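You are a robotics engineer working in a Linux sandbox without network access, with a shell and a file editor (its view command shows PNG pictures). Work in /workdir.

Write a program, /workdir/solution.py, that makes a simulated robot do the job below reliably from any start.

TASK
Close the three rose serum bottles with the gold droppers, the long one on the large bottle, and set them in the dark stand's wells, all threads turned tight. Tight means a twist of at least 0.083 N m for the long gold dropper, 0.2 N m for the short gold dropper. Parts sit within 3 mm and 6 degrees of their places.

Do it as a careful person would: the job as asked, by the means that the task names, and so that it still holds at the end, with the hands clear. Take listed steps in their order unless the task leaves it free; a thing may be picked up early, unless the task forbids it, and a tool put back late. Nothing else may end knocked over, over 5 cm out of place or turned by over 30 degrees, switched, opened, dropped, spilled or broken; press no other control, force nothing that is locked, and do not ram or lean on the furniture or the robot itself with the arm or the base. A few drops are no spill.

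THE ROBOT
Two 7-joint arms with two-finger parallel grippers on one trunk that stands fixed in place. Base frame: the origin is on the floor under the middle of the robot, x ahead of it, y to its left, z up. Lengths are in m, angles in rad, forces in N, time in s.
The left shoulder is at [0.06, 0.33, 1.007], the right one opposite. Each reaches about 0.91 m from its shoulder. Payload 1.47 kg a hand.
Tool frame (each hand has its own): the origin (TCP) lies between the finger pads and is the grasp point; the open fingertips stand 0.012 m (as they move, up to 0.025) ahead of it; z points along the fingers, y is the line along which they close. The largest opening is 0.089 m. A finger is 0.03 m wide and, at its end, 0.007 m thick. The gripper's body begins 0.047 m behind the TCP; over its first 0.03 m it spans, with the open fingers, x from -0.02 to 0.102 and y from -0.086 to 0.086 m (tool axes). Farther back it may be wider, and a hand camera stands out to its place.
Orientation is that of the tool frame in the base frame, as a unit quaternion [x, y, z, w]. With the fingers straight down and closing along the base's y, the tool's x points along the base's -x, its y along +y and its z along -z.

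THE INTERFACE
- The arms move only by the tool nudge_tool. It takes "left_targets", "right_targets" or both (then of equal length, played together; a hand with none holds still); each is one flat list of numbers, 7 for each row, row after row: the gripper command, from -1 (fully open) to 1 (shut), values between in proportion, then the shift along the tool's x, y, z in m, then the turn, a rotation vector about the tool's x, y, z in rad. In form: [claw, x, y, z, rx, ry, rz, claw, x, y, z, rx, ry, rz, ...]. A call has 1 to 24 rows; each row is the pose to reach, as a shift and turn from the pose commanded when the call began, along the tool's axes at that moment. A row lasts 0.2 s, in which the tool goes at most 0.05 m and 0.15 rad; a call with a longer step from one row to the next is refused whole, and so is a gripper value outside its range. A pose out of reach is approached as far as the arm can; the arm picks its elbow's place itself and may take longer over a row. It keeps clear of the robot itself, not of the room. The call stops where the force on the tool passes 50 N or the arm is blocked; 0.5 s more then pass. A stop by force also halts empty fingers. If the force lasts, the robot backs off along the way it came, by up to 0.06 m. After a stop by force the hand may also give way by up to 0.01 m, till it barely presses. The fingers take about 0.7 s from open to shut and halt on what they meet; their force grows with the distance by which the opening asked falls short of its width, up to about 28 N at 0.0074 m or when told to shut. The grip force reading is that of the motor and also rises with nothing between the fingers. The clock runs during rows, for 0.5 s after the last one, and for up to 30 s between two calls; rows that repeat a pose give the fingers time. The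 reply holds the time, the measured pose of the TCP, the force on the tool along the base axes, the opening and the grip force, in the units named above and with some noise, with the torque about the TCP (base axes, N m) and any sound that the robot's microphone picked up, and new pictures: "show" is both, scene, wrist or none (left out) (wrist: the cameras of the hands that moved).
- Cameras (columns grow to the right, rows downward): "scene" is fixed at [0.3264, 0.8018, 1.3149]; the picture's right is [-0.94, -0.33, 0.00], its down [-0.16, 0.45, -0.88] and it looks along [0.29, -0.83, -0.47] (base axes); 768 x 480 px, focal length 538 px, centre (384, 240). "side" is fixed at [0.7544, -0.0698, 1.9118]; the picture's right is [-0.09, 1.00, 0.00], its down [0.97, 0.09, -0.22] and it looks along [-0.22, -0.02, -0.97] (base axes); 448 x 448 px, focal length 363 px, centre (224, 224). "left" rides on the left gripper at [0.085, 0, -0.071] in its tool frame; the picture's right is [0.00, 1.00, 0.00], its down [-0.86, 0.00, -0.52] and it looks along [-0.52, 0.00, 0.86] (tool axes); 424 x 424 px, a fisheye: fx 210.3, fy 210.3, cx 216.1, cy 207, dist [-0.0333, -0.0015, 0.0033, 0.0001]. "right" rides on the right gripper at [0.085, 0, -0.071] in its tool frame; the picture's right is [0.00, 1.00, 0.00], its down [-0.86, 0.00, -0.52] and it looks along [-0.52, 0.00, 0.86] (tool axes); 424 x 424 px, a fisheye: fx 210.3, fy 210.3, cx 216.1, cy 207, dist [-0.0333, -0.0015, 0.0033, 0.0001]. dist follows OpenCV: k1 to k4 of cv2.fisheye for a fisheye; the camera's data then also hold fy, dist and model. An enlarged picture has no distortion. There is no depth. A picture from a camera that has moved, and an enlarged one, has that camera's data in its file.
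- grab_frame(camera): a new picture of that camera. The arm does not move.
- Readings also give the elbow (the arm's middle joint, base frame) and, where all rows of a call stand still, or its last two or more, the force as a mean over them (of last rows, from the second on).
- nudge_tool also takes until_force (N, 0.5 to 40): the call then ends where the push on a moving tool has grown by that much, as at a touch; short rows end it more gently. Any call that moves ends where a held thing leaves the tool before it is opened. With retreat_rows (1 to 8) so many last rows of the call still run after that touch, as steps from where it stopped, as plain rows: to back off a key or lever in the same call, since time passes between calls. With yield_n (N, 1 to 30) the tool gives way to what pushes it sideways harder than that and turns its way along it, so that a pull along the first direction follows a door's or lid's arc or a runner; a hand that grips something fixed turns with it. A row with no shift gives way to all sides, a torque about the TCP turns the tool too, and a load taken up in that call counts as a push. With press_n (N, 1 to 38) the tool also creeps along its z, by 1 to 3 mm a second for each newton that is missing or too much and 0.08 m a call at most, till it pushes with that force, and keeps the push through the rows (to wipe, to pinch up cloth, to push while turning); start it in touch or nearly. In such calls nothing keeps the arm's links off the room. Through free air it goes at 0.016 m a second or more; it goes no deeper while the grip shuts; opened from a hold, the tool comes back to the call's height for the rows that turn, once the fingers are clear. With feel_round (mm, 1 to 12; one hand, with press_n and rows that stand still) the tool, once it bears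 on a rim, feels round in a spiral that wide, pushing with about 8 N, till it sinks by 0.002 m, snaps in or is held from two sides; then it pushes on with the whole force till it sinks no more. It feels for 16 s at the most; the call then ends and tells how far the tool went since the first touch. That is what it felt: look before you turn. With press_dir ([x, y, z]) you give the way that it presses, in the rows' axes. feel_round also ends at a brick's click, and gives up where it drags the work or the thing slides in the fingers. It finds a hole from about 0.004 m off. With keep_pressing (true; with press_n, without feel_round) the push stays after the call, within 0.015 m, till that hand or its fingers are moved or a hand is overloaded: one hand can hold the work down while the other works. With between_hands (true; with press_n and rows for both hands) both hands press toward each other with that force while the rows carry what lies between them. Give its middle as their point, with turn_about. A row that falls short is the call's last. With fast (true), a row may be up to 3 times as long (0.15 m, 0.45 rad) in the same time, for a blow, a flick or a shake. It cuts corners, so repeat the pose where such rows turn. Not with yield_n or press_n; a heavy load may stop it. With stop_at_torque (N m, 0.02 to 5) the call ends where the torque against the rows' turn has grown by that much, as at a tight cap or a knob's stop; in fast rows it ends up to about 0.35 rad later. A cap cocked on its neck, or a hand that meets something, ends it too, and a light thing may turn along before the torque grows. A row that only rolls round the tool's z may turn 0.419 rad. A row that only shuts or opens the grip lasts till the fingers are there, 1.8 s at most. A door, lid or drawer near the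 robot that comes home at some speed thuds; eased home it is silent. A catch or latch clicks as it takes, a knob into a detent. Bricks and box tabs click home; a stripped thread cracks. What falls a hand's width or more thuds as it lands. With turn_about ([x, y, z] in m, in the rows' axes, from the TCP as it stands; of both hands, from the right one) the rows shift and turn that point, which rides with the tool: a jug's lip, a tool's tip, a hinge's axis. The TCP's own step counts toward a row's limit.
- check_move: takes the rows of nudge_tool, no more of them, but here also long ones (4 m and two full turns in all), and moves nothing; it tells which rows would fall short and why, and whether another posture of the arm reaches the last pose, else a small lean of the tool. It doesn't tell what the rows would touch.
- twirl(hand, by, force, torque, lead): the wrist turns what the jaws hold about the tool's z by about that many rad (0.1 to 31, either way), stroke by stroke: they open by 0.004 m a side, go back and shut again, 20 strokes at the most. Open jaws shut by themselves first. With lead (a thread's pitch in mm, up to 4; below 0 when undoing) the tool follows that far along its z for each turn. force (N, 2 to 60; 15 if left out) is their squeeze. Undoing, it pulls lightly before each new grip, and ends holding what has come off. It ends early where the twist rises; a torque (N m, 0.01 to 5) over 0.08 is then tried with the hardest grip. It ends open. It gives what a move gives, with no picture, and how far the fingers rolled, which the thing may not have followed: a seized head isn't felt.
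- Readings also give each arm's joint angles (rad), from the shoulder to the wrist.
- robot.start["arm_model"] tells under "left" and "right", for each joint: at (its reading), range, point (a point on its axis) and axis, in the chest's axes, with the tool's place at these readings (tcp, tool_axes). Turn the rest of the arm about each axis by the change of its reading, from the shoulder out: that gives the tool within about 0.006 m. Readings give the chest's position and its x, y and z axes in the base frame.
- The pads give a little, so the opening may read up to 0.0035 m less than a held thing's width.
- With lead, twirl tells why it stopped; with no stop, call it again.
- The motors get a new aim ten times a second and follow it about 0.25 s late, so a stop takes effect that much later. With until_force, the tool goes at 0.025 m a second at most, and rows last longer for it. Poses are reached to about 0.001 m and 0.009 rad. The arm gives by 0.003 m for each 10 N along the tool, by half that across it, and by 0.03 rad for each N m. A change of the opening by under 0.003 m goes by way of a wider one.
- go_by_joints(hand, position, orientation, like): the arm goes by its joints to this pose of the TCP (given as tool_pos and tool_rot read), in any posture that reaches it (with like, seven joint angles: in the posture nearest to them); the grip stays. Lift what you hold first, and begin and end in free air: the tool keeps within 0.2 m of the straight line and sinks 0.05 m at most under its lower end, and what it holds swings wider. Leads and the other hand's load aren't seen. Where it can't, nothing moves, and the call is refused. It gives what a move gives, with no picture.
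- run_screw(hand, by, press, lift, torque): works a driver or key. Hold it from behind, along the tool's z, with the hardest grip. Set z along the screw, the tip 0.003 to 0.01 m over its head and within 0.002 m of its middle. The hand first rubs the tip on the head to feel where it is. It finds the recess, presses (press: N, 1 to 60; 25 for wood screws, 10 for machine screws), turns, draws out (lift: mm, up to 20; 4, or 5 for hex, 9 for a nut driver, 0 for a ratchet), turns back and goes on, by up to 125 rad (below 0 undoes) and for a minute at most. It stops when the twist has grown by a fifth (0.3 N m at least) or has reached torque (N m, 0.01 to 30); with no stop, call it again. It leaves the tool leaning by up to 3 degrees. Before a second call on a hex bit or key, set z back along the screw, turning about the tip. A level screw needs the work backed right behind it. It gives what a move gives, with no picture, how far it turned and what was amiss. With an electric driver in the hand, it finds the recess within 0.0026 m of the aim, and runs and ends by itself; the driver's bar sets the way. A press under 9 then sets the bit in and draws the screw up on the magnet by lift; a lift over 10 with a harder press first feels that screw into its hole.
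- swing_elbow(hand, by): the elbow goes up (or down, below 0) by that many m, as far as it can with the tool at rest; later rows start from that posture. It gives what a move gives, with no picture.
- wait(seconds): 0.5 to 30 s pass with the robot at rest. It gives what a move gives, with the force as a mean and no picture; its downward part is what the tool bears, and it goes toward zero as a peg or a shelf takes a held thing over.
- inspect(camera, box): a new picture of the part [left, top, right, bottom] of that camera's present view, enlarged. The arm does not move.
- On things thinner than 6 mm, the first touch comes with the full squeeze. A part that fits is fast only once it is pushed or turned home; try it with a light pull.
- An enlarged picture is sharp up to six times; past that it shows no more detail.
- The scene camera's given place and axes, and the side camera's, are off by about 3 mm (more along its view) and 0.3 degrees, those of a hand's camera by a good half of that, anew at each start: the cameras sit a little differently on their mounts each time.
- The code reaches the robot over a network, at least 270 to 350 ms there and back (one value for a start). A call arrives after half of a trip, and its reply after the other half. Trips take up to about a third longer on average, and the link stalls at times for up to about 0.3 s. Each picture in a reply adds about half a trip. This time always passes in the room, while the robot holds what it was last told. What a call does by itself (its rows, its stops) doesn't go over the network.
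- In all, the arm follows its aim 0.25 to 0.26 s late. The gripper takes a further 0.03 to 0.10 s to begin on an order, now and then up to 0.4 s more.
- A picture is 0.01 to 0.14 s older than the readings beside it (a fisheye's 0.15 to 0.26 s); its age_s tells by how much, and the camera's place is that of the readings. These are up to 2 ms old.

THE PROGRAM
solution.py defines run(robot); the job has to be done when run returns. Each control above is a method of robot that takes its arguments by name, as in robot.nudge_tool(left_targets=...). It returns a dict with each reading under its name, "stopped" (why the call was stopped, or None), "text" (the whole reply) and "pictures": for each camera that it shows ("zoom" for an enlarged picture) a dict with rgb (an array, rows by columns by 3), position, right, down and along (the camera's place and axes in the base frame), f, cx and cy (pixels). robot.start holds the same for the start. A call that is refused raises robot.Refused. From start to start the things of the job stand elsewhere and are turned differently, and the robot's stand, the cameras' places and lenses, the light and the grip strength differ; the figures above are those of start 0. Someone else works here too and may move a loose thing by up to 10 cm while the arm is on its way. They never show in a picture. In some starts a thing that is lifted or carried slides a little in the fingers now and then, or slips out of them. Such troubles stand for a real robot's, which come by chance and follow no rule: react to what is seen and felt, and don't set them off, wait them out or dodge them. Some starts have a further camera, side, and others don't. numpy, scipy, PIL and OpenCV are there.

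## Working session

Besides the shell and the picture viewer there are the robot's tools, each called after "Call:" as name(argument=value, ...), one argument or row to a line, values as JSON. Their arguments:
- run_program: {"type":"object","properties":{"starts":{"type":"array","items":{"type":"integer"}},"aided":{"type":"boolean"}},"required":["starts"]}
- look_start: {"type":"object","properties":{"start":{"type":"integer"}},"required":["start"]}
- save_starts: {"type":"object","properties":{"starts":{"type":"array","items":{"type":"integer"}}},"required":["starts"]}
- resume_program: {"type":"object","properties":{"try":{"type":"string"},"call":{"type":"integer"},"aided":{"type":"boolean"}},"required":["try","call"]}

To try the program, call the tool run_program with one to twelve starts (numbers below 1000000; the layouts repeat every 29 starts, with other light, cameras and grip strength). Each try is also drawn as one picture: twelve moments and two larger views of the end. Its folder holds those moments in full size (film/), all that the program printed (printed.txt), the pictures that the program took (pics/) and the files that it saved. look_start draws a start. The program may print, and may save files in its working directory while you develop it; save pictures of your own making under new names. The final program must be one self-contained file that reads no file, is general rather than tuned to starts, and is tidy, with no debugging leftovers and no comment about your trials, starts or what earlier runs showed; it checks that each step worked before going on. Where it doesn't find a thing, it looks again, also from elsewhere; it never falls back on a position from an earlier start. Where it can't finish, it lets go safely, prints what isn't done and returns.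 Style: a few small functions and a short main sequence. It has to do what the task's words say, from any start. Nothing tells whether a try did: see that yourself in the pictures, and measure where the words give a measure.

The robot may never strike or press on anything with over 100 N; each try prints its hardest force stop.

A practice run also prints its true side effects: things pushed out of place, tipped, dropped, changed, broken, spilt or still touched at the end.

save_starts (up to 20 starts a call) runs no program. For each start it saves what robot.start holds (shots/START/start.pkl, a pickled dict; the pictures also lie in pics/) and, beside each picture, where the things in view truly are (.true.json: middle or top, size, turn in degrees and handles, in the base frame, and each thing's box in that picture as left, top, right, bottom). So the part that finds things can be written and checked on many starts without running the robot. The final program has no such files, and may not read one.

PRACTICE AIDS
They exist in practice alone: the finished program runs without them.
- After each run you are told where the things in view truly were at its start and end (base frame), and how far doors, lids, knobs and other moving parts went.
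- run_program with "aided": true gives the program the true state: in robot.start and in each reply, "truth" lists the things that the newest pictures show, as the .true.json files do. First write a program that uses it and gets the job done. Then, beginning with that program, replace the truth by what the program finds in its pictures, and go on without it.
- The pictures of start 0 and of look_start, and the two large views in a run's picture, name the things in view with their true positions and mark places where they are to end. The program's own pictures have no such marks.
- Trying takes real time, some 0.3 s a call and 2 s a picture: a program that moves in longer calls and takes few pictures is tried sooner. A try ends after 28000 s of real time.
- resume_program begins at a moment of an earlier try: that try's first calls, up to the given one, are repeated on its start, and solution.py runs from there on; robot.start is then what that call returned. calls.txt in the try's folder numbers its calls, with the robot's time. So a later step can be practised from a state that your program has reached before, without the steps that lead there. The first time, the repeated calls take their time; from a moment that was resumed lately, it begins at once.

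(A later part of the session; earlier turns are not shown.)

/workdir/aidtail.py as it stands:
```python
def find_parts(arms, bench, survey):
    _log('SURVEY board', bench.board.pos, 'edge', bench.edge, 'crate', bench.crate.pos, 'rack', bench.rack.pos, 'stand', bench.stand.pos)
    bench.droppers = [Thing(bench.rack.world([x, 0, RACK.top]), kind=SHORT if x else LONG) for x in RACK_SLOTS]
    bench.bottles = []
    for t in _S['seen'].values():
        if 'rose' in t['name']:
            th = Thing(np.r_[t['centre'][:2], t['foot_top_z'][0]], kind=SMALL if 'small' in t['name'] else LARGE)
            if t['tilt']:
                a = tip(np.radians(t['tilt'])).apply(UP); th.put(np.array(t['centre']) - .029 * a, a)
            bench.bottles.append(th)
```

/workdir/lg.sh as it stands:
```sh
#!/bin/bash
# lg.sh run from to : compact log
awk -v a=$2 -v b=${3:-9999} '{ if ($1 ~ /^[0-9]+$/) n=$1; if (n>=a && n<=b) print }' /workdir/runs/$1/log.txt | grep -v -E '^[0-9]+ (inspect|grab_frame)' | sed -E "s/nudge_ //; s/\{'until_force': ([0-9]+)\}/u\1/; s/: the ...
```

```bash
cd /workdir && W=175 ./lg.sh 011_start45 404 420 | sed -E 's/ sc \[/ [/; s/tilt 0.0//' | tail -14; grep -h -A3 '>> carry' runs/010_start23/log.txt | sed -n 6,9p | sed -E 's/ F .* q/ q/' | cut -c1-150;  grep -h -A4 '>> carry' runs/011_start8/log.txt | grep -B2 -A2 'w 0.024.*q \[[^]]*, -\?[0-9.]*, \(-[0-9.]*\|0.[0-3]\), [-0-9.]*\] ez' | sed -E 's/ F .* q/ q/' | cut -c1-150 | head -8; grep -rh -m2 -A2 -i 'check_move' runs/00[345]*/printed.txt | cut -c1-400 | head
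```

```text
414 t=1082.4 l 2  p [0.535,-0.0788,0.893] F [-0.4,0.8,0.3] w 0.0377 q [0.1,0.6,0.8,1.6,-0.5,0.9,0.2] ez 1.2225 
415 t=1083.6 l 2  p [0.5357,-0.0796,0.8927] F [0.2,-0.3,0.2] w 0.0377 q [0.1,0.6,0.8,1.6,-0.5,0.9,0.2] ez 1.2255 
416 t=1085.0 l 1  p [0.5356,-0.0796,0.8926] F [0.2,0.1,0.6] w 0.0238 q [0.1,0.6,0.8,1.6,-0.5,0.9,0.2] ez 1.2255 
>> carry ->[0.6758 0.0348 0.8991] large bottle@[ 0.5375 -0.0814  0.7623] cpu 82
417 t=1088.0 l 24 u5 p [0.5352,-0.0799,0.9362] F [0.3,0.4,-0.4] w 0.0002 q [0.1,0.6,0.8,1.6,-0.5,1.0,0.2] ez 1.2338 ['stopped in row 11 (left hand): the held thing left the to
!! carry the left hand met something on its way
!! transfer the left hand met something on its way
!! fill_wells the left hand met something on its way
PRINT Trouble: the left hand met something on its way
>> let_go cpu 82
418 t=1089.2 l 1  p [0.5352,-0.0797,0.936] F [-1.2,-0.8,-0.2] w 0.0201 q [0.1,0.6,0.8,1.6,-0.5,1.0,0.2] ez 1.2338 
419 t=1090.4 l 2  p [0.5352,-0.0798,0.9551] F [0.6,0.8,-0.4] w 0.0201 q [0.1,0.6,0.8,1.6,-0.5,1.1,0.2] ez 1.2377 
420 t=1095.5 l 21  p [0.359,0.5198,1.0793] F [-0.5,-0.5,0.7] w 0.0201 q [-0.9,-0.4,0.2,2.1,0.1,1.4,-0.1] ez 1.2946 
>> look_round cpu 82
>> carry short dropper@[ 0.6076 -0.1757  0.8664] ->[0.4917 0.0699 0.8426] cpu 39
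108 t=279.4 nudge_ r 22 {'until_force': 5} p [0.6061, -0.1745, 0.9822] q [-0.2, 0.4, 0.5, 1.6, -0.2, 1.2, -0.7] ez 1.2644 
109 t=283.1 nudge_ r 14  p [0.4928, 0.0688, 0.9815] q [0.3, 0.5, 0.6, 1.5, -0.3, 1.3, 0.1] ez 1.2501 
110 inspect right T [('dark wo', [0.571, 0.121, 0.773], 0), ('large r', [0.546, 0.327, 0.819], 0), ('small r', [0.694, 0.283, 0.778], 60), ('small r',
```

```bash
cd /workdir && ls && cat build.sh && cat src/a_head.py src/c_arm.py
```

```text
__pycache__
aidtail.py
build.sh
devtail.py
dv.py
ed.py
kin.py
lg.sh
lib0.py
lib1.py
m.py
mont.py
mont2.py
moves.py
old
ovw.py
pics
rect.py
runs
shots
show_truth.py
simplan.py
slides.py
solution.py
src
start0
sv.py
t.py
v
vis.py
widths.py
#!/bin/bash
cd /workdir
case $1 in
 aid) cat src/[a-z]_*.py devtail.py aidtail.py > solution.py;;
 dev) cat src/[a-z]_*.py devtail.py > solution.py;;
 final) cat src/[a-z]_*.py > solution.py;;
esac
python -c "import ast;ast.parse(open('solution.py').read())" && wc -l solution.py
"""Close the three serum bottles with their gold droppers and set them in the stand.

Each bottle is brought to the front edge of the work board.  There the left hand
holds it from the side while the right hand puts the dropper in and screws it
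tight.  When all three are closed they go into the wells.  Everything is found
with the hand cameras, by fitting the outlines of the known parts to pictures.
"""
import warnings
from dataclasses import dataclass, field, replace
from itertools import product

import cv2
import numpy as np
from scipy.ndimage import gaussian_filter, maximum_filter
from scipy.spatial.transform import Rotation as Rot

UP = np.array([0.0, 0.0, 1.0])
TABLE_TOP, BOARD_TOP = 0.755, 0.763
TRAVEL_Z = 0.955                      # an empty hand passes over everything at this height
RACK_SLOTS = (-0.048, 0.0, 0.048)
WELL_FLOOR = 0.007
THREAD_PITCH = 3.3                    # mm


class Trouble(Exception):
    """A step did not work out as it should."""


# ---------------------------------------------------------------- places and parts

def spin(angle):
    return Rot.from_rotvec(angle * UP)


def tip(angle):
    return Rot.from_rotvec([0, angle, 0])


def flat_distance(a, b):
    return np.linalg.norm((np.asarray(a) - b)[..., :2], axis=-1)


@dataclass(eq=False)
class Pose:
    pos: np.ndarray
    rot: Rot = field(default_factory=Rot.identity)

    @property
    def axis(self):
        return self.rot.apply(UP)

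    @property
    def tilt(self):
        return np.arccos(np.clip(self.axis[2], -1, 1))

    def at(self, height):
        return self.pos + height * self.axis

    def world(self, points):
        return np.asarray(points) @ self.rot.as_matrix().T + self.pos

    def local(self, points):
        return (points - self.pos) @ self.rot.as_matrix()

    def shifted(self, shift):
        return replace(self, pos=self.pos + shift)

    def at_level(self, z):
        return self.shifted((z - self.pos[2]) * UP)


def lathe(*profile, corners=40):
    """Corners of a convex turned part from (radius, height) pairs in mm."""
    a = np.linspace(0, 2 * np.pi, corners, endpoint=False)
    return np.vstack([np.c_[r * np.cos(a), r * np.sin(a), np.full(corners, h)] for r, h in profile]) / 1000


def block(xs, ys, zs):
    """Points on a grid, given in mm."""
    return np.array([(x, y, z) for x in xs for y in ys for z in zs]) / 1000


def span(low, high, gap=9):
    return np.linspace(low, high, int(np.ceil((high - low) / gap)) + 1)


def rod(radius, low, high):
    return lathe(*[(radius, h) for h in span(low, high)], corners=12)


def box(length, width, height):
    return block(span(-length / 2, length / 2), span(-width / 2, width / 2), span(0, height, 15))


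@dataclass(eq=False)
class Kind:
    """A kind of part.  Heights count from its foot or, for a dropper, from the lower rim of its collar."""
    name: str
    room: np.ndarray                  # points that fill the room it takes up
    parts: list = ()                  # convex pieces that make up its coloured outline
    teat: list = ()                   # the white piece on top of them
    radius: float = 0.0
    grip_from: float = 0.0            # from above, the fingertips go down to here
    grip_width: float = 0.0
    waist: float = 0.0                # where it is gripped from the side
    label_top: float = -1.0           # under this a label may hide the colour
    seat: float = 0.0                 # height of the collar on a bottle when it is screwed home
    twist: float = 0.0                # tightening torque, with a margin over what is asked

    @property
    def bottom(self):
        return self.room[:, 2].min()

    @property
    def top(self):
        return self.room[:, 2].max()

    @property
    def bounds(self):
        return np.dstack([self.room.min(0), self.room.max(0)])

    @property
    def size(self):
        return np.ptp(self.room[:, :2], axis=0)


SMALL = Kind("small bottle", np.vstack([rod(12.5, 0, 36), rod(9, 42, 58)]),
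             [lathe((11, 0), (12.4, 2), (12.4, 32), (11.3, 35.5), (8.5, 38.5)),
              lathe((9.6, 39.5), (9.6, 42.5)), lathe((8.3, 38), (8.6, 54), (7.9, 58))],
             radius=0.0125, grip_from=0.044, grip_width=0.016, waist=0.0195, label_top=0.03, seat=0.0445)
LARGE = Kind("large bottle", np.vstack([rod(22, 0, 84), rod(11, 92, 112)]),
             [lathe((20, 0), (22, 2), (22, 72), (20.5, 80), (16, 88), (11, 92)),
              lathe((12, 92), (12, 96)), lathe((8.3, 92), (8.6, 108), (7.9, 112))],
             radius=0.022, grip_from=0.098, grip_width=0.016, waist=0.0395, label_top=0.06, seat=0.099)
SHORT = Kind("short dropper", np.vstack([rod(3, -38, 0), rod(11, 0, 18), rod(5, 18, 38)]),
             [lathe((10.6, 0.5), (10.6, 14), (9.7, 17.7))], [lathe((5.2, 18), (5.2, 20), (4.7, 34), (2, 37.5))],
             radius=0.011, grip_from=0.004, grip_width=0.0213, waist=0.009, twist=0.26)
LONG = Kind("long dropper", np.vstack([rod(3, -92, 0), rod(13, 0, 20), rod(5, 20, 40)]),
            [lathe((12.9, 1), (12.9, 5)), lathe((10.6, 0.5), (10.7, 17), (10.2, 19.8))],
            [lathe((5.2, 20), (5.2, 22), (4.7, 36), (2, 39.5))],
            radius=0.013, grip_from=0.0065, grip_width=0.024, waist=0.010, twist=0.14)
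STAND = Kind("stand", box(170, 72, 20), [block((-84.7, 84.7), (-35.9, 35.9), (14, 20))])
RACK = Kind("dropper rack", box(152, 72, 104))
RACK_LOAD = replace(RACK, parts=[block((-62, 62), (-14, 14), (104, 135))])
CRATE = Kind("crate", np.vstack([box(180, 96, 22), box(150, 66, 62)]))
BOARD = Kind("work board", block((-290, 290), (-100, 100), (0,)))


def capped(bottle, dropper):
    """The kind that a bottle becomes with its dropper on."""
    seat = bottle.seat
    return replace(bottle, room=np.vstack([bottle.room, dropper.room + seat * UP]),
                   parts=bottle.parts[:2] + [part + seat * UP for part in dropper.parts],
                   teat=[part + seat * UP for part in dropper.teat],
                   grip_from=seat + dropper.grip_from, grip_width=dropper.grip_width)


CAPPED = {SMALL: capped(SMALL, SHORT), LARGE: capped(LARGE, LONG)}
DROPPER_FOR = {SMALL: SHORT, LARGE: LONG}
WELLS = ((0.012, SMALL, 13.2), (0.057, SMALL, 13.2), (-0.045, LARGE, 23.0))


@dataclass(eq=False)
class Thing(Pose):
    kind: Kind = None
    tight: bool = False

    @property
    def bare(self):
        """Its kind without a dropper."""
        return next((bottle for bottle, kind in CAPPED.items() if kind is self.kind), self.kind)

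    @property
    def lying(self):
        return self.tilt > 0.5

    def covers(self, points):
        """Whether points lie over its footprint."""
        return (np.abs(self.local(points)[..., :2]) < self.kind.size / 2).all(-1)

    def sits_in(self, kind, well):
        return self.bare is kind and not self.lying and np.linalg.norm(self.pos - well.pos) < 0.004

    def reversed(self):
        return replace(self, rot=self.rot * spin(np.pi))

    def shape(self):
        return [self.world(part) for part in self.kind.parts]

    def put(self, pos, axis=UP):
        """Note a new place; a thing that is not upright gets its own -x side up."""
        self.pos = np.array(pos, float)
        self.rot = spin(np.arctan2(axis[1], axis[0])) * tip(np.arccos(np.clip(axis[2], -1, 1)))


# ---------------------------------------------------------------- the arms

FINGERS_DOWN = Rot.from_quat([0, 1, 0, 0])
OPEN = 0.089
HOME_JOINTS = [-0.55, -0.3, 0.0, 2.05, 0.0, 1.35, 0.0]
SIDE_JOINTS = [0.8, 0.1, 0.2, 2.5, -2.4, 1.2, -0.2]


def pointing(yaw, lean=(0, 0)):
    """Tool orientation: fingers down, leant by a level rotation vector, then turned by yaw."""
    return spin(yaw) * Rot.from_rotvec([*lean, 0]) * FINGERS_DOWN


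def yaw_and_lean(rot):
    *_, z, w = (rot * FINGERS_DOWN.inv()).as_quat()
    yaw = 2 * np.arctan2(z, w)
    return yaw, (spin(-yaw) * rot * FINGERS_DOWN.inv()).as_rotvec()[:2]


def fingertips(opening):
    """How far the fingertips stand ahead of the TCP."""
    return np.sqrt(0.055 ** 2 - (opening / 2 - 0.009) ** 2) - 0.03


def hand_boxes(opening):
    """The room that a hand takes up, as boxes in the tool frame."""
    gap, end = 500 * opening, 1000 * fingertips(opening)
    finger = np.array([[(-15, 15), (gap, gap + 7.5), (end - 10, end)], [(-16, 16), (gap, gap + 14), (-45, end - 10)]])
    other_finger = finger.copy()
    other_finger[:, 1] = -finger[:, 1, ::-1]
    links = min(gap + 51, 87)
    return np.vstack([finger, other_finger, [
        [(-18, 18), (-links, links), (-90, -42)],
        [(-28, 28), (-52, 52), (-150, -47)],
        [(-57, 0), (-19, 19), (-130, -84)],
        [(72, 111), (-14, 14), (-103, -66)],
        [(28, 85), (-8, 8), (-150, -85)],
        [(-45, 45), (-45, 45), (-290, -150)]]]) / 1000


@dataclass
class Grip:
    """How a thing sits between the fingers."""
    origin: np.ndarray                # of the thing, in the tool frame
    pitch: float                      # of the hand against the thing's axis, toward the camera
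    width: float

    @classmethod
    def on(cls, kind, pitch, depth=0.007):
        across = abs(pitch) > 0.6
        height, width = (kind.waist, 2 * kind.radius) if across else (kind.grip_from + depth, kind.grip_width)
        axis = (tip(pitch) * FINGERS_DOWN).inv().apply(UP)
        return cls((fingertips(width) - depth) * UP - height * axis, pitch, width)

    @property
    def opening(self):
        return self.width + 0.014

    def tool(self, place, turn):
        rot = place.rot * spin(turn) * tip(self.pitch) * FINGERS_DOWN
        return Pose(place.pos - rot.apply(self.origin), rot)

    def thing(self, tool):
        return Pose(tool.world(self.origin), tool.rot * (tip(self.pitch) * FINGERS_DOWN).inv())

    def as_found(self, tool, thing):
        """The grip that the fingers make of a thing that stands so in the hand."""
        axis = tool.rot.inv().apply(thing.axis)
        middle = (self.origin @ tool.rot.inv().apply(self.thing(tool).axis))
        centre = tool.local(thing.at(-middle)) * [1, 0, 1]
        pitch = np.arctan2(axis[0], -axis[2])
        return Grip(centre + middle * (tip(pitch) * FINGERS_DOWN).inv().apply(UP), pitch, self.width)


class Arm:
    def __init__(self, robot, side, readings):
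        self.robot, self.side, self.readings = robot, side, readings
        self.sign = 1 if side == "left" else -1
        self.shoulder = np.array([0.06, 0.33 * self.sign, 1.007])
        self.home = self.above(np.array([0.36, 0.52 * self.sign, 1.08]), np.pi)
        self.lens = robot.start["pictures"][side]
        self.mount = CAMERA_MOUNT
        self.opening = OPEN

    def call(self, control, **arguments):
        reply = getattr(self.robot, control)(**arguments)
        self.readings.update(reply)
        return reply

    def read(self, name):
        return self.readings[f"{self.side}_{name}"]

    @property
    def pose(self):
        return Pose(np.array(self.read("tool_pos")), Rot.from_quat(self.read("tool_rot")))

    @property
    def sideways(self):
        """Whether the arm is in its posture for holding from the side, with the camera below."""
        return self.pose.rot.apply([1, 0, 0])[2] < -0.7

    @property
    def loaded(self):
        return self.opening == 0 and self.read("gripper_width") > 0.003

    @property
    def pressing(self):
        return self.read("contact_force")[2] > 2.5

    def bearing(self, pos):
        return np.arctan2(*(pos - self.shoulder)[1::-1])

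    def roll(self, pose):
        """The hand's yaw against the arm; the last joint cannot pass 0 or a full turn."""
        return (yaw_and_lean(pose.rot)[0] - self.bearing(pose.pos)) % (2 * np.pi)

    def above(self, pos, roll):
        return Pose(pos, pointing(self.bearing(pos) + roll))

    def reaches(self, pose):
        wrist = pose.at(-0.247) - self.shoulder
        stretch = np.hypot(wrist @ pose.axis, np.linalg.norm(np.cross(wrist, pose.axis)) - 0.076)
        outward, aside, _ = spin(-self.bearing(pose.pos)).apply(pose.axis)
        return 0.24 < stretch < 0.635 and abs(self.roll(pose) - np.pi) < 2.6 and outward > -0.5 and abs(aside) < 0.55

    def path(self, start, end, step):
        """Poses along a straight line, easing off toward its end."""
        ends = [np.r_[pose.pos, self.roll(pose), yaw_and_lean(pose.rot)[1]] for pose in (start, end)]
        change, distance = ends[1] - ends[0], np.linalg.norm(end.pos - start.pos)
        nearest = min(flat_distance(pos, self.shoulder) for pos in np.linspace(start.pos, end.pos, 5))
        swing = abs(change[3]) + flat_distance(end.pos, start.pos) / nearest + np.linalg.norm(change[4:])
        count = int(np.ceil(1.2 * max(distance / step, swing / 0.145, 1e-3)))
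        shares = np.arange(1, count + 1) / count
        rows = ends[0] + np.outer(shares + 0.2 * np.sin(np.pi * shares) / np.pi, change)
        return [Pose(row[:3], pointing(self.bearing(row[:3]) + row[3], row[4:])) for row in rows]

    def play(self, poses, **options):
        """Run through the poses; returns why the arm stopped early, if it did."""
        base, claw = self.pose, float(np.clip(1 - 2 * self.opening / OPEN, -1, 1))
        for first in range(0, len(poses), 24):
            rows = [[claw, *base.local(pose.pos), *(base.rot.inv() * pose.rot).as_rotvec()] for pose in poses[first:first + 24]]
            stopped = self.call("nudge_tool", **{f"{self.side}_targets": np.ravel(rows).tolist()}, **options)["stopped"]
            if stopped:
                return stopped
            base = poses[first:first + 24][-1]

    def move(self, pose, step=0.04, **options):
        """Go through free air."""
        for _ in range(2):
            if self.play(self.path(self.pose, pose, step) + [pose], **options):
                raise Trouble(f"the {self.side} hand met something on its way")
            if np.linalg.norm(self.pose.pos - pose.pos) < 0.005:
                return
        raise Trouble(f"the {self.side} hand could not reach its place")

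    def creep(self, pose, step=0.005):
        """Go slowly near things, giving up at a touch."""
        self.move(pose, step, until_force=5)

    def feel(self, z, step=0.0012):
        """Go down toward the height z till a touch; returns whether there was one."""
        return bool(self.play(self.path(self.pose, self.pose.at_level(z), step), until_force=3)) or self.pressing

    def feel_round(self):
        """Press down lightly and search for the way in."""
        down = self.pose.rot.inv().apply(-UP).tolist()
        self.play([self.pose] * 3, press_n=5, feel_round=3, press_dir=down)

    def settle(self, pose, point=(0, 0, 0)):
        """Correct the hand's place till a point of the tool frame is where it is at the given pose."""
        for _ in range(3):
            now = self.pose
            error = pose.world(point) - now.world(point)
            if np.linalg.norm(error) < 0.0006 or self.pressing:
                break
            self.play([now.shifted(error)] * 2)

    def open_to(self, opening):
        self.opening = min(opening, OPEN)
        self.play([self.pose])

    def rise(self, z=TRAVEL_Z):
        if self.pose.pos[2] < z - 0.002:
            self.move(self.pose.at_level(z), 0.025)

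    def change_posture(self, pose, joints):
        self.call("go_by_joints", hand=self.side, position=pose.pos.tolist(), orientation=pose.rot.as_quat().tolist(),
                  like=joints)

    def go_home(self):
        if np.linalg.norm(self.pose.pos - self.home.pos) < 0.01:
            return
        self.rise()
        self.move(SIDE_GATE if self.sideways else self.home)
        if np.abs(np.subtract(self.read("joint angles"), HOME_JOINTS)).max() > 0.4:
            self.change_posture(self.home, HOME_JOINTS)

    def wide_view(self):
        return View(self.call("grab_frame", camera=self.side)["pictures"][self.side], self.pose.pos, self.mount)

    def close_view(self, points, margin=20):
        """An enlarged picture of some points in space."""
        pose = self.pose
        pixels = project(self.lens, CAMERA_AXES @ pose.rot.as_matrix().T, pose.world(self.mount), points)
        size = self.lens["rgb"].shape[0]
        half = np.clip(np.ptp(pixels, axis=0).max() / 2 + margin, 36, size / 2)
        centre = np.clip((pixels.min(0) + pixels.max(0)) / 2, half, size - half)
        picture = self.call("inspect", camera=self.side, box=[int(v) for v in (*(centre - half), *(centre + half))])
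        return View(picture["pictures"]["zoom"], self.pose.pos, self.mount)

    def finger_views(self):
        return [self.close_view(self.pose.world([[0, y, 0]]), margin=40) for y in (-0.048, 0.048)]


SIDE_GATE = Pose(np.array([0.45, 0.0, 1.04]), pointing(-0.15, (0, -1.4)))
```

```bash
cd /workdir && cat src/d_bench.py
```

```text
# ---------------------------------------------------------------- planning

CLEAR = 0.012                         # more room than this is no better
TIGHT = 0.004                         # less room than this will not do
SLIDE = 0.011                         # allowance for a load that slides in the fingers
TURNS = np.radians(np.arange(0, 360, 15))


class Bench:
    """What is known of the table and of the things on it."""

    def __init__(self):
        self.board = self.edge = self.crate = self.stand = self.rack = self.fixed = None
        self.bottles, self.droppers = [], []

    def furnish(self, survey):
        """Take the places of the large things from a survey."""
        if not self.board:
            self.board, self.edge, self.crate = survey.board, survey.table_edge(), survey.crate()
        self.stand, self.rack = survey.stand(), survey.rack()
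        back, middle = 1000 * self.crate.pos[:2]
        row = block(span(back - 20, back + 40, 30), span(-560, 640, 15), span(760, 910, 25))
        self.fixed = np.vstack([block([1000 * self.edge], span(-400, 400), span(660, 755)),
                                self.crate.world(CRATE.room), row[np.abs(1000 * row[:, 1] - middle) > 170]])

    def missing(self, with_droppers=True):
        """The kinds of the parts that have not been found."""
        wanted = [kind for _, kind, _ in WELLS]
        wanted += [DROPPER_FOR[kind] for kind in wanted if with_droppers]
        capped = [DROPPER_FOR[bottle.bare] for bottle in self.bottles if bottle.kind is not bottle.bare]
        for kind in capped + [thing.bare for thing in self.bottles + self.droppers]:
            if kind in wanted:
                wanted.remove(kind)
        return wanted

    def add(self, thing):
        if thing:
            (self.bottles if thing.bare in CAPPED else self.droppers).append(thing)

    def floor(self, points):
        """Height of the surface under some points."""
        return np.where(self.board.covers(points), BOARD_TOP, np.where(points[..., 0] > self.edge, TABLE_TOP, 0))

    def others(self, thing):
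        return [other for other in self.bottles + self.droppers if other is not thing]

    def obstacles(self, *without):
        things = [thing for thing in [self.stand, self.rack, *self.bottles, *self.droppers] if thing not in without]
        return np.vstack([self.fixed] + [thing.world(thing.kind.room) for thing in things])

    def room(self, pose, boxes, obstacles):
        """How far some boxes in the frame of pose stay from the obstacles.  Room over the table counts threefold."""
        near = np.abs(obstacles - pose.at(-0.07)).max(1) < 0.19
        local = pose.local(obstacles[near])[:, None]
        apart = np.maximum(boxes[..., 0] - local, local - boxes[..., 1]).max(-1).min(initial=CLEAR)
        corners = pose.world(boxes[:, range(3), list(np.ndindex(2, 2, 2))].reshape(-1, 3))
        return min(apart, 3 * (corners[:, 2] - self.floor(corners)).min())

    def dropper_for(self, bottle):
        return next((dropper for dropper in self.droppers if dropper.kind is DROPPER_FOR[bottle.bare]), None)

    def slots(self):
        return [Thing(self.rack.world([x, 0, RACK.top]), kind=SHORT) for x in RACK_SLOTS]

    def free_slots(self, dropper):
        return [slot for slot in self.slots() if all(flat_distance(slot.pos, other.pos) > 0.02 for other in self.others(dropper))]

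    def wells(self):
        return [(kind, Pose(self.stand.world([x, 0, WELL_FLOOR]))) for x, kind, _ in WELLS]

    def in_stand(self, bottle):
        return any(bottle.sits_in(*well) for well in self.wells())

    def empty_wells(self):
        return [well for well in self.wells() if not any(bottle.sits_in(*well) for bottle in self.bottles)]

    def unfinished(self):
        return ([f"a {kind.name} was not found" for kind in self.missing()] +
                [f"a {bottle.kind.name} is not closed tight" for bottle in self.bottles if not bottle.tight] +
                [f"a {bottle.kind.name} is not in its well" for bottle in self.bottles if not self.in_stand(bottle)])

    def edge_spots(self, bottle):
        """Places along the front edge of the board."""
        inward = self.board.rot.inv().apply([1, 0, 0])[1]
        y = np.sign(inward) * (bottle.kind.radius + 0.008 - BOARD.size[1] / 2)
        return [Pose(self.board.world([x, y, 0])) for x in np.arange(-0.27, 0.271, 0.01)]


@dataclass
class Plan:
    """How a thing is taken to a goal."""
    arm: Arm
    grip: Grip
    pick: Pose                        # of the hand
    goal: Pose                        # of the thing
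    turn: float                       # of the hand about the thing, at the goal
    level: float = None               # height of the hand on the way

    @property
    def end(self):
        return self.grip.tool(self.goal, self.turn)


def best_turn(bench, arm, grip, place, turns, obstacles):
    """(room, turn) for the best way to have the hand at a thing that stands at this place."""
    options = [(-1.0, -1.0, 0.0)]
    for turn in turns:
        tool = grip.tool(place, turn)
        if arm.reaches(tool) and arm.reaches(tool.at_level(max(TRAVEL_Z, tool.pos[2]))):
            room = bench.room(tool, hand_boxes(grip.opening), obstacles)
            options.append((room - 0.001 * abs(arm.roll(tool) - np.pi), room, turn))
    return max(options)[1:]


def carry_level(bench, arm, grip, thing, start, end):
    """The lowest height at which the hand and its load get from start to end, or None."""
    obstacles, load = bench.obstacles(thing), thing.kind.bounds - [[0, 0], [0, 0], [SLIDE, 0]]
    for z in np.arange(max(start.pos[2], end.pos[2]) + 0.012, 1.07, 0.005):
        way = [start.at_level(z)] + arm.path(start.at_level(z), end.at_level(z), 0.02)
        if all(bench.room(grip.thing(tool), load, obstacles) > 0.006 and arm.reaches(tool) and
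               bench.room(tool, hand_boxes(grip.width), obstacles) > 0.008 for tool in way):
            return z


def plan_transfer(bench, arms, thing, goal, into=None):
    """The plan with the most room for taking a thing to its goal, or None."""
    around = bench.obstacles(thing, bench.rack) if thing in bench.droppers and not thing.lying else bench.obstacles(thing)
    pitches, turns = (np.radians(range(55, 91, 5)), [np.pi]) if thing.lying else (np.radians([0, 5, 10, 15, 20]), TURNS)
    options = []
    for arm in arms:
        for pitch in pitches:
            grip = Grip.on(thing.kind, pitch, 0.005 if thing.lying else 0.007)
            here, first = best_turn(bench, arm, grip, thing, turns, around)
            if here > (-0.002 if thing.lying else TIGHT):
                there, last = best_turn(bench, arm, grip, goal, TURNS, bench.obstacles(thing, into))
                plan = Plan(arm, grip, grip.tool(thing, first), goal, last)
                if there > TIGHT:
                    options.append((min(here, there) - 0.01 * (np.pi - plan.pick.tilt), plan))
    for _, plan in sorted(options, key=lambda option: -option[0]):
        plan.level = carry_level(bench, plan.arm, plan.grip, thing, plan.pick, plan.end)
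        if plan.level:
            return plan


def plan_put_down(bench, arm, grip, thing):
    """A plan for getting a load safely out of the hand, or None."""
    places, into = (parking_places(bench, [arm], thing), None) if thing in bench.bottles else (bench.free_slots(thing), bench.rack)
    for place in places:
        room, turn = best_turn(bench, arm, grip, place, TURNS, bench.obstacles(thing, into))
        plan = Plan(arm, grip, arm.pose, place, turn)
        plan.level = room > TIGHT and carry_level(bench, arm, grip, thing, plan.pick, plan.end)
        if plan.level:
            return plan


def plan_hold(bench, arms, bottle, place):
    """(room, grip, tool pose) for the left hand's hold on a bottle at this place, with the right one screwing."""
    left, right = arms
    kind, obstacles = bottle.bare, bench.obstacles(bottle)
    cap = Grip.on(CAPPED[kind], 0)
    highest = cap.tool(place, 0).pos - DROPPER_FOR[kind].bottom * UP + 0.03 * UP
    standing = bench.room(place.shifted(CLEAR * UP), kind.bounds, obstacles)
    if standing < CLEAR or place.pos[1] < -0.2 or not right.reaches(right.above(highest, np.pi)):
        return -1.0, None, None
    sweep = min(bench.room(cap.tool(place, turn), hand_boxes(cap.opening), obstacles) for turn in TURNS[::2])
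    grip = Grip.on(replace(kind, waist=kind.waist + 0.0025), -1.4 if kind is SMALL else -1.25, depth=0.017)
    options = [(-1.0, 0.0, None)]
    for yaw in (0, -0.15, 0.15, -0.3, 0.3):
        tool = grip.tool(place, yaw)
        if 0.35 < left.roll(tool) < 1.1 and flat_distance(tool.pos, left.shoulder) > 0.43:
            way = [tool.shifted(-back * spin(yaw).apply([1, 0, 0])) for back in (0, 0.03, 0.06)]
            options.append((min(bench.room(pose, hand_boxes(grip.opening + 0.008), obstacles) for pose in way), -abs(yaw), tool))
    room, _, tool = max(options, key=lambda option: option[:2])
    return min(room, sweep), grip, tool


def work_places(bench, arms, bottle):
    """Places where the bottle can be held and closed, the roomiest first."""
    stands_firm = not bottle.lying and np.ptp(bench.floor(bottle.world(bottle.kind.room))) == 0
    here = [Pose(bottle.pos)] if stands_firm else []
    rated = [(plan_hold(bench, arms, bottle, place)[0], place) for place in here + bench.edge_spots(bottle)]
    rated = [(room - 0.01 * flat_distance(place.pos, bottle.pos) - 0.005 * abs(place.pos[1]), place) for room, place in rated if room > 2 * TIGHT]
    return [place for _, place in sorted(rated, key=lambda pair: -pair[0])]


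def parking_places(bench, arms, bottle):
    """Free places in the back half of the board; first those that both hands reach, then the nearest."""
    obstacles, grip = bench.obstacles(bottle), Grip.on(bottle.kind, 0)
    rated = []
    for pos in bench.board.world(block(span(-260, 260, 20), span(-75, 75, 15), (0,))):
        hands = sum(arm.reaches(arm.above(grip.tool(Pose(pos), 0).pos, np.pi)) for arm in arms)
        way = flat_distance(pos, bottle.pos)
        if hands and way > 0.04 and pos[0] > bench.board.pos[0] - 0.01 and flat_distance(obstacles, pos).min() > 0.04:
            rated.append((way - hands, Pose(pos)))
    return [place for _, place in sorted(rated, key=lambda pair: pair[0])]
```

```bash
cd /workdir && cat src/e_job.py
```

```text
# ---------------------------------------------------------------- finding things

SURVEY_STOPS = [(0.60, 0.40, 0.0), (0.60, 0.24, 0.0), (0.60, 0.08, 0.4), (0.55, 0.08, -2.5), (0.55, 0.32, -2.5)]
SURVEY_SHIFTS = np.array([(0, 0, 0), (0.05, 0.05, -0.05), (0.03, -0.07, -0.07)])


def take_turn(arms, arm):
    """Send the other arm out of the way, unless it is holding a bottle."""
    for other in arms:
        if other is not arm and not other.sideways:
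            other.go_home()
    return arm


def nearest_arm(arms, thing):
    return take_turn(arms, min(arms, key=lambda arm: flat_distance(arm.shoulder, thing.pos)))


def calibrate(arm):
    """Find where the hand's camera really sits."""
    views = []
    for roll in (0.5 * np.pi, 1.5 * np.pi):
        arm.move(arm.above(np.array([0.55, 0.34 * arm.sign, 0.98]), roll))
        views += arm.finger_views()
    arm.mount = arm.mount + mount_error(views, arm.read("gripper_width"))


def wide_views(arms, shift):
    views = []
    for arm in arms:
        take_turn(arms, arm).opening = OPEN
        arm.rise()
        for x, y, roll in SURVEY_STOPS:
            arm.move(arm.above(np.array([x, y * arm.sign, 1.05]) + shift, np.pi + roll * arm.sign))
            views.append(arm.wide_view())
    return views


def close_views(arm, thing, roll=None):
    """Two enlarged pictures of a thing from different sides, the last with the hand at the given roll."""
    if roll is None:
        roll = np.pi + np.sign(np.pi - arm.roll(arm.pose) + 1e-6) * np.pi / 4
    points = thing.world(np.vstack(thing.kind.parts))
    views = []
    arm.rise()
    for roll in (roll + np.sign(np.pi - roll + 1e-6) * np.pi / 2, roll):
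        pos = np.r_[points.mean(0)[:2], TRAVEL_Z]
        while flat_distance(pos, arm.shoulder) > 0.675:
            pos -= 0.005 * spin(arm.bearing(pos)).apply([1, 0, 0])
        arm.move(arm.above(pos, roll))
        views.append(arm.close_view(points))
    return views


def identify(bench, views, options, known=None):
    """The one of these guesses that close views bear out, with its place corrected, or None."""
    turns = [0.05] * 3 if options[0].lying else [0, 0, 0.02 * (options[0].kind is STAND)]
    fits = [fit(guess, views, [0.004, 0.004, 0.003] + turns, bench.others(known)) for guess in options]
    found, scores = max(fits, key=lambda pair: pair[1].mean())
    if found.kind is not STAND:
        found.put(found.pos, found.axis)
    return found if scores.min() > GOOD_FIT else None


def measure(bench, arm, thing, roll=None):
    """Correct a thing's place from close by."""
    options = [thing, thing.reversed()] if thing.kind is STAND else [thing]
    found = identify(bench, close_views(arm, thing, roll), options, thing)
    if not found:
        raise Trouble(f"the {thing.kind.name} is not where it was")
    thing.pos, thing.rot = found.pos, found.rot


def ways_to_lie(kind, spot):
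    """A thing lying flat or propped up, with its waist or its shoulder over a spot on the table."""
    for heading, tilt, height in product(TURNS[::3], (1.57, 1.33, 1.09), (kind.waist, 2 * kind.waist)):
        rot = spin(heading) * tip(tilt)
        yield Thing(spot + kind.radius * np.sin(tilt) * UP - height * rot.apply(UP) * [1, 1, 0], rot, kind)


def guesses(bench, survey, kinds, lying):
    """Things of these kinds that the wide views may show, the likeliest first."""
    known = bench.bottles + bench.droppers
    zone = ~bench.crate.covers(survey.GRID) & (survey.X > bench.edge) & (survey.X < bench.crate.pos[0] - 0.04)
    for thing in known:
        zone &= flat_distance(survey.GRID, thing.at(thing.kind.waist)) > thing.kind.radius + 0.008
    options = []
    for spot in survey.amber_spots(BOARD_TOP + np.array([0.006, 0.013, 0.02] if lying else [0.029, 0.039, 0.049]), zone)[:8]:
        spot[2] = bench.floor(spot) + WELL_FLOOR * bench.stand.covers(spot)
        for kind in kinds:
            options += ways_to_lie(kind, spot) if lying else [Thing(spot, kind=kind)]
    spread = [0.005, 0.005, 0, 0, 0, 0.15] if lying else [0.008, 0.008, 0.003, 0, 0, 0]
    return [thing for thing in survey.rated(options, spread, known) if not bench.crate.covers(thing.at(thing.kind.waist))]


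def search(arms, bench, survey, lying):
    """Check the guesses for what is still missing from close by."""
    tried = []
    for guess in guesses(bench, survey, set(bench.missing(lying)), lying):
        middle = guess.at(guess.kind.waist)
        if guess.kind in bench.missing(lying) and all(flat_distance(middle, place) > 0.02 for place in tried) and len(tried) < 5:
            tried.append(middle)
            guess.put(guess.pos, guess.axis)
            options = [guess, replace(guess, kind=CAPPED[guess.kind])] if guess.kind in CAPPED else [guess]
            bench.add(identify(bench, close_views(nearest_arm(arms, guess), options[-1]), options))


def look_at_rack(arms, bench):
    views = close_views(take_turn(arms, arms[1]), replace(bench.rack, kind=RACK_LOAD))
    bench.droppers = []
    for slot in bench.slots():
        bench.add(identify(bench, views, [slot, replace(slot, kind=LONG)]))


def look_round(arms, bench):
    """Find everything anew; look again from elsewhere while something is missing."""
    tightened = [bottle for bottle in bench.bottles if bottle.tight]
    bench.bottles = []
    for shift in SURVEY_SHIFTS:
        survey = Survey(wide_views(arms, shift), bench.board)
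        bench.furnish(survey)
        look_at_rack(arms, bench)
        for lying in (False, True):
            if bench.missing(lying):
                search(arms, bench, survey, lying)
        if not bench.missing():
            break
    for bottle in bench.bottles:
        before, now = ([other for other in group if other.kind is bottle.kind] for group in (tightened, bench.bottles))
        bottle.tight = len(before) >= len(now) or any(flat_distance(other.pos, bottle.pos) < 0.01 for other in before)


# ---------------------------------------------------------------- handling

def reach_for(arm, grip, tool):
    """Come down with open fingers round a thing."""
    arm.opening = grip.opening
    arm.move(tool.at_level(max(TRAVEL_Z, tool.pos[2] + 0.04)))
    arm.creep(tool)
    arm.settle(tool)


def seize(arm, grip, thing):
    arm.open_to(0)
    if abs(arm.read("gripper_width") - grip.width) > 0.0036:
        arm.open_to(grip.opening)
        raise Trouble(f"the {arm.side} hand missed the {thing.kind.name}")


def check_grip(bench, plan, thing):
    """See that the load is still in the hand, and how far it has slid."""
    arm, tool = plan.arm, plan.arm.pose
    if not arm.loaded:
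        raise Trouble(f"the {thing.kind.name} slipped out of the fingers")
    held = replace(thing, **vars(plan.grip.thing(tool)))
    held, _ = fit(held, [arm.close_view(held.world(thing.kind.room))], [0, 0, 0.005, 0, 0, 0], bench.others(thing))
    plan.grip.origin = tool.local(held.pos)


def carry(bench, plan, thing, rim=0.0):
    """Take the load over to its goal, lower it past a rim that far above, and let go when it rests."""
    arm, grip = plan.arm, plan.grip
    arm.creep(arm.pose.at_level(plan.level))
    arm.move(plan.end.at_level(plan.level), 0.025)
    for lowest in sorted({thing.kind.bottom, 0.0}):
        for gap in (SLIDE + 0.002, 0.004):
            check_grip(bench, plan, thing)
            over = plan.end.shifted((rim + gap - lowest) * UP)
            touched = arm.feel(over.pos[2], 0.004)
            arm.settle(over, grip.origin + over.rot.inv().apply(lowest * UP))
    touched = touched or arm.feel(plan.end.pos[2] - SLIDE)
    for searching in (True, False):
        if arm.pose.pos[2] > plan.end.pos[2] + 0.003:
            check_grip(bench, plan, thing)
        if arm.pose.pos[2] > plan.end.pos[2] + max(0.004, SLIDE * (rim == 0)):
            if not searching or not rim:
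                raise Trouble(f"the {thing.kind.name} did not go home")
            arm.feel_round()
    if not touched or not arm.loaded:
        raise Trouble(f"the {thing.kind.name} did not come to rest")
    thing.put(np.r_[grip.thing(arm.pose).pos[:2], plan.goal.pos[2]])
    arm.open_to(grip.opening)
    arm.rise()


def transfer(bench, arms, choice, thing, goal, rim=0.0, into=None):
    """Take a thing to its goal with one of the arms of the choice; if that fails, put it down safely."""
    plan = plan_transfer(bench, choice, thing, goal, into)
    if plan:
        arm = take_turn(arms, plan.arm)
        measure(bench, arm, thing, arm.roll(plan.pick))
        plan = plan_transfer(bench, [arm], thing, goal, into)
    if not plan:
        raise Trouble(f"there is no room to move the {thing.kind.name}")
    reach_for(arm, plan.grip, plan.pick)
    seize(arm, plan.grip, thing)
    plan.grip = plan.grip.as_found(arm.pose, thing)
    try:
        carry(bench, plan, thing, rim)
    except Trouble:
        plan = arm.loaded and plan_put_down(bench, arm, plan.grip, thing)
        if plan:
            carry(bench, plan, thing)
        raise
    return arm


def hold(bench, arms, bottle):
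    """Take the bottle from the side with the left hand."""
    room, grip, tool = plan_hold(bench, arms, bottle, bottle)
    if room < TIGHT:
        raise Trouble(f"there is no room to hold the {bottle.kind.name}")
    left, right = arms
    for arm in arms:
        arm.go_home()
    left.change_posture(SIDE_GATE, SIDE_JOINTS)
    left.opening = grip.opening + 0.008
    before = tool.shifted(-0.06 * tool.axis * [1, 1, 0])
    left.move(before.at_level(TRAVEL_Z))
    left.creep(before)
    measure(bench, right, bottle)
    tool = Pose(bottle.pos - tool.rot.apply(grip.origin), tool.rot)
    left.creep(tool)
    left.settle(tool)
    seize(left, grip, bottle)


def let_go(arms):
    """Open both hands and draw them back."""
    for arm in arms[::-1]:
        if arm.opening == 0:
            arm.open_to(arm.read("gripper_width") + 0.02)
        if arm.sideways and arm.pose.pos[2] < 0.9:
            arm.move(arm.pose.shifted(-0.06 * arm.pose.axis * [1, 1, 0]), 0.015)
        arm.go_home()


def screw_tight(bench, arm, bottle):
    """Turn the dropper that sits on a held bottle till it is tight."""
    dropper = Thing(bottle.at(bottle.kind.seat + 0.004), kind=DROPPER_FOR[bottle.bare])
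    measure(bench, arm, dropper, np.pi)
    grip = Grip.on(dropper.kind, 0)
    reach_for(arm, grip, grip.tool(Pose(np.r_[bottle.pos[:2], dropper.pos[2]]), arm.bearing(bottle.pos) + np.pi))
    for _ in range(4):
        reply = arm.call("twirl", hand=arm.side, by=2 * np.pi, force=20, lead=THREAD_PITCH, torque=dropper.kind.twist)
        if "rose to the torque" in reply["text"]:
            break
    else:
        raise Trouble(f"the {dropper.kind.name} does not get tight")
    dropper.pos = bottle.at(bottle.kind.seat)
    measure(bench, arm, dropper)
    if dropper.pos[2] - bottle.pos[2] > bottle.kind.seat + 0.004:
        raise Trouble(f"the {dropper.kind.name} is stuck above its seat")
    bottle.tight = True


# ---------------------------------------------------------------- the job

def move_bottle(bench, arms, bottle, places, rim=0.0):
    """Take a bottle to the first of the places that it can be brought to; returns whether there was one."""
    for place in places:
        if not bottle.lying and flat_distance(place.pos, bottle.pos) < 1e-6:
            return True
        if plan_transfer(bench, arms, bottle, place):
            measure(bench, transfer(bench, arms, arms, bottle, place, rim), bottle)
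            return True
    return False


def park_one(bench, arms, bottles):
    """Make way by taking one of the bottles to the middle of the board."""
    if not any(move_bottle(bench, arms, bottle, parking_places(bench, arms, bottle)[:12]) for bottle in bottles):
        raise Trouble("there is no room to go on")


def close_bottle(bench, arms, bottle):
    right = arms[1]
    hold(bench, arms, bottle)
    measure(bench, right, bottle)
    if bottle.kind in CAPPED:
        dropper = bench.dropper_for(bottle)
        transfer(bench, arms, [right], dropper, Pose(bottle.at(bottle.kind.top - 0.008)), 0.008, bottle)
        bench.droppers.remove(dropper)
        bottle.kind = CAPPED[bottle.kind]
    screw_tight(bench, right, bottle)
    let_go(arms)


def close_bottles(bench, arms):
    for _ in range(7):
        waiting = [bottle for bottle in bench.bottles if not bottle.tight and (bottle.kind not in CAPPED or bench.dropper_for(bottle))]
        for bottle in sorted(waiting, key=lambda bottle: bottle.kind.radius):
            if move_bottle(bench, arms, bottle, work_places(bench, arms, bottle)[:6]):
                close_bottle(bench, arms, bottle)
                break
        else:
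            if not waiting:
                return
            in_front = [bottle for bottle in bench.bottles if bottle.pos[0] < bench.board.pos[0] - 0.02]
            park_one(bench, arms, sorted(in_front, key=lambda bottle: abs(bottle.pos[1] - 0.05)))


def fill_wells(bench, arms):
    for _ in range(6):
        measure(bench, nearest_arm(arms, bench.stand), bench.stand)
        loose = [bottle for bottle in bench.bottles if bottle.tight and not bench.in_stand(bottle)]
        if not loose:
            return
        pairs = [(bottle, well) for kind, well in bench.empty_wells() for bottle in loose if bottle.bare is kind]
        if not any(move_bottle(bench, arms, bottle, [well], STAND.top - WELL_FLOOR) for bottle, well in pairs):
            park_one(bench, arms, loose)


def check_result(bench, arms):
    for bottle in bench.bottles:
        measure(bench, nearest_arm(arms, bottle), bottle)
    if bench.unfinished():
        raise Trouble("some of the work is left")


def run(robot):
    warnings.simplefilter("ignore", RuntimeWarning)
    readings, bench = dict(robot.start), Bench()
    arms = [Arm(robot, side, readings) for side in ("left", "right")]
    for arm in arms:
        arm.change_posture(arm.home, HOME_JOINTS)
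    for arm in arms:
        calibrate(take_turn(arms, arm))
    for _ in range(4):
        try:
            look_round(arms, bench)
            close_bottles(bench, arms)
            fill_wells(bench, arms)
            check_result(bench, arms)
            return
        except (Trouble, robot.Refused) as trouble:
            print("Trouble:", trouble)
        finally:
            let_go(arms)
    print("Not done:", "; ".join(bench.unfinished()))
```

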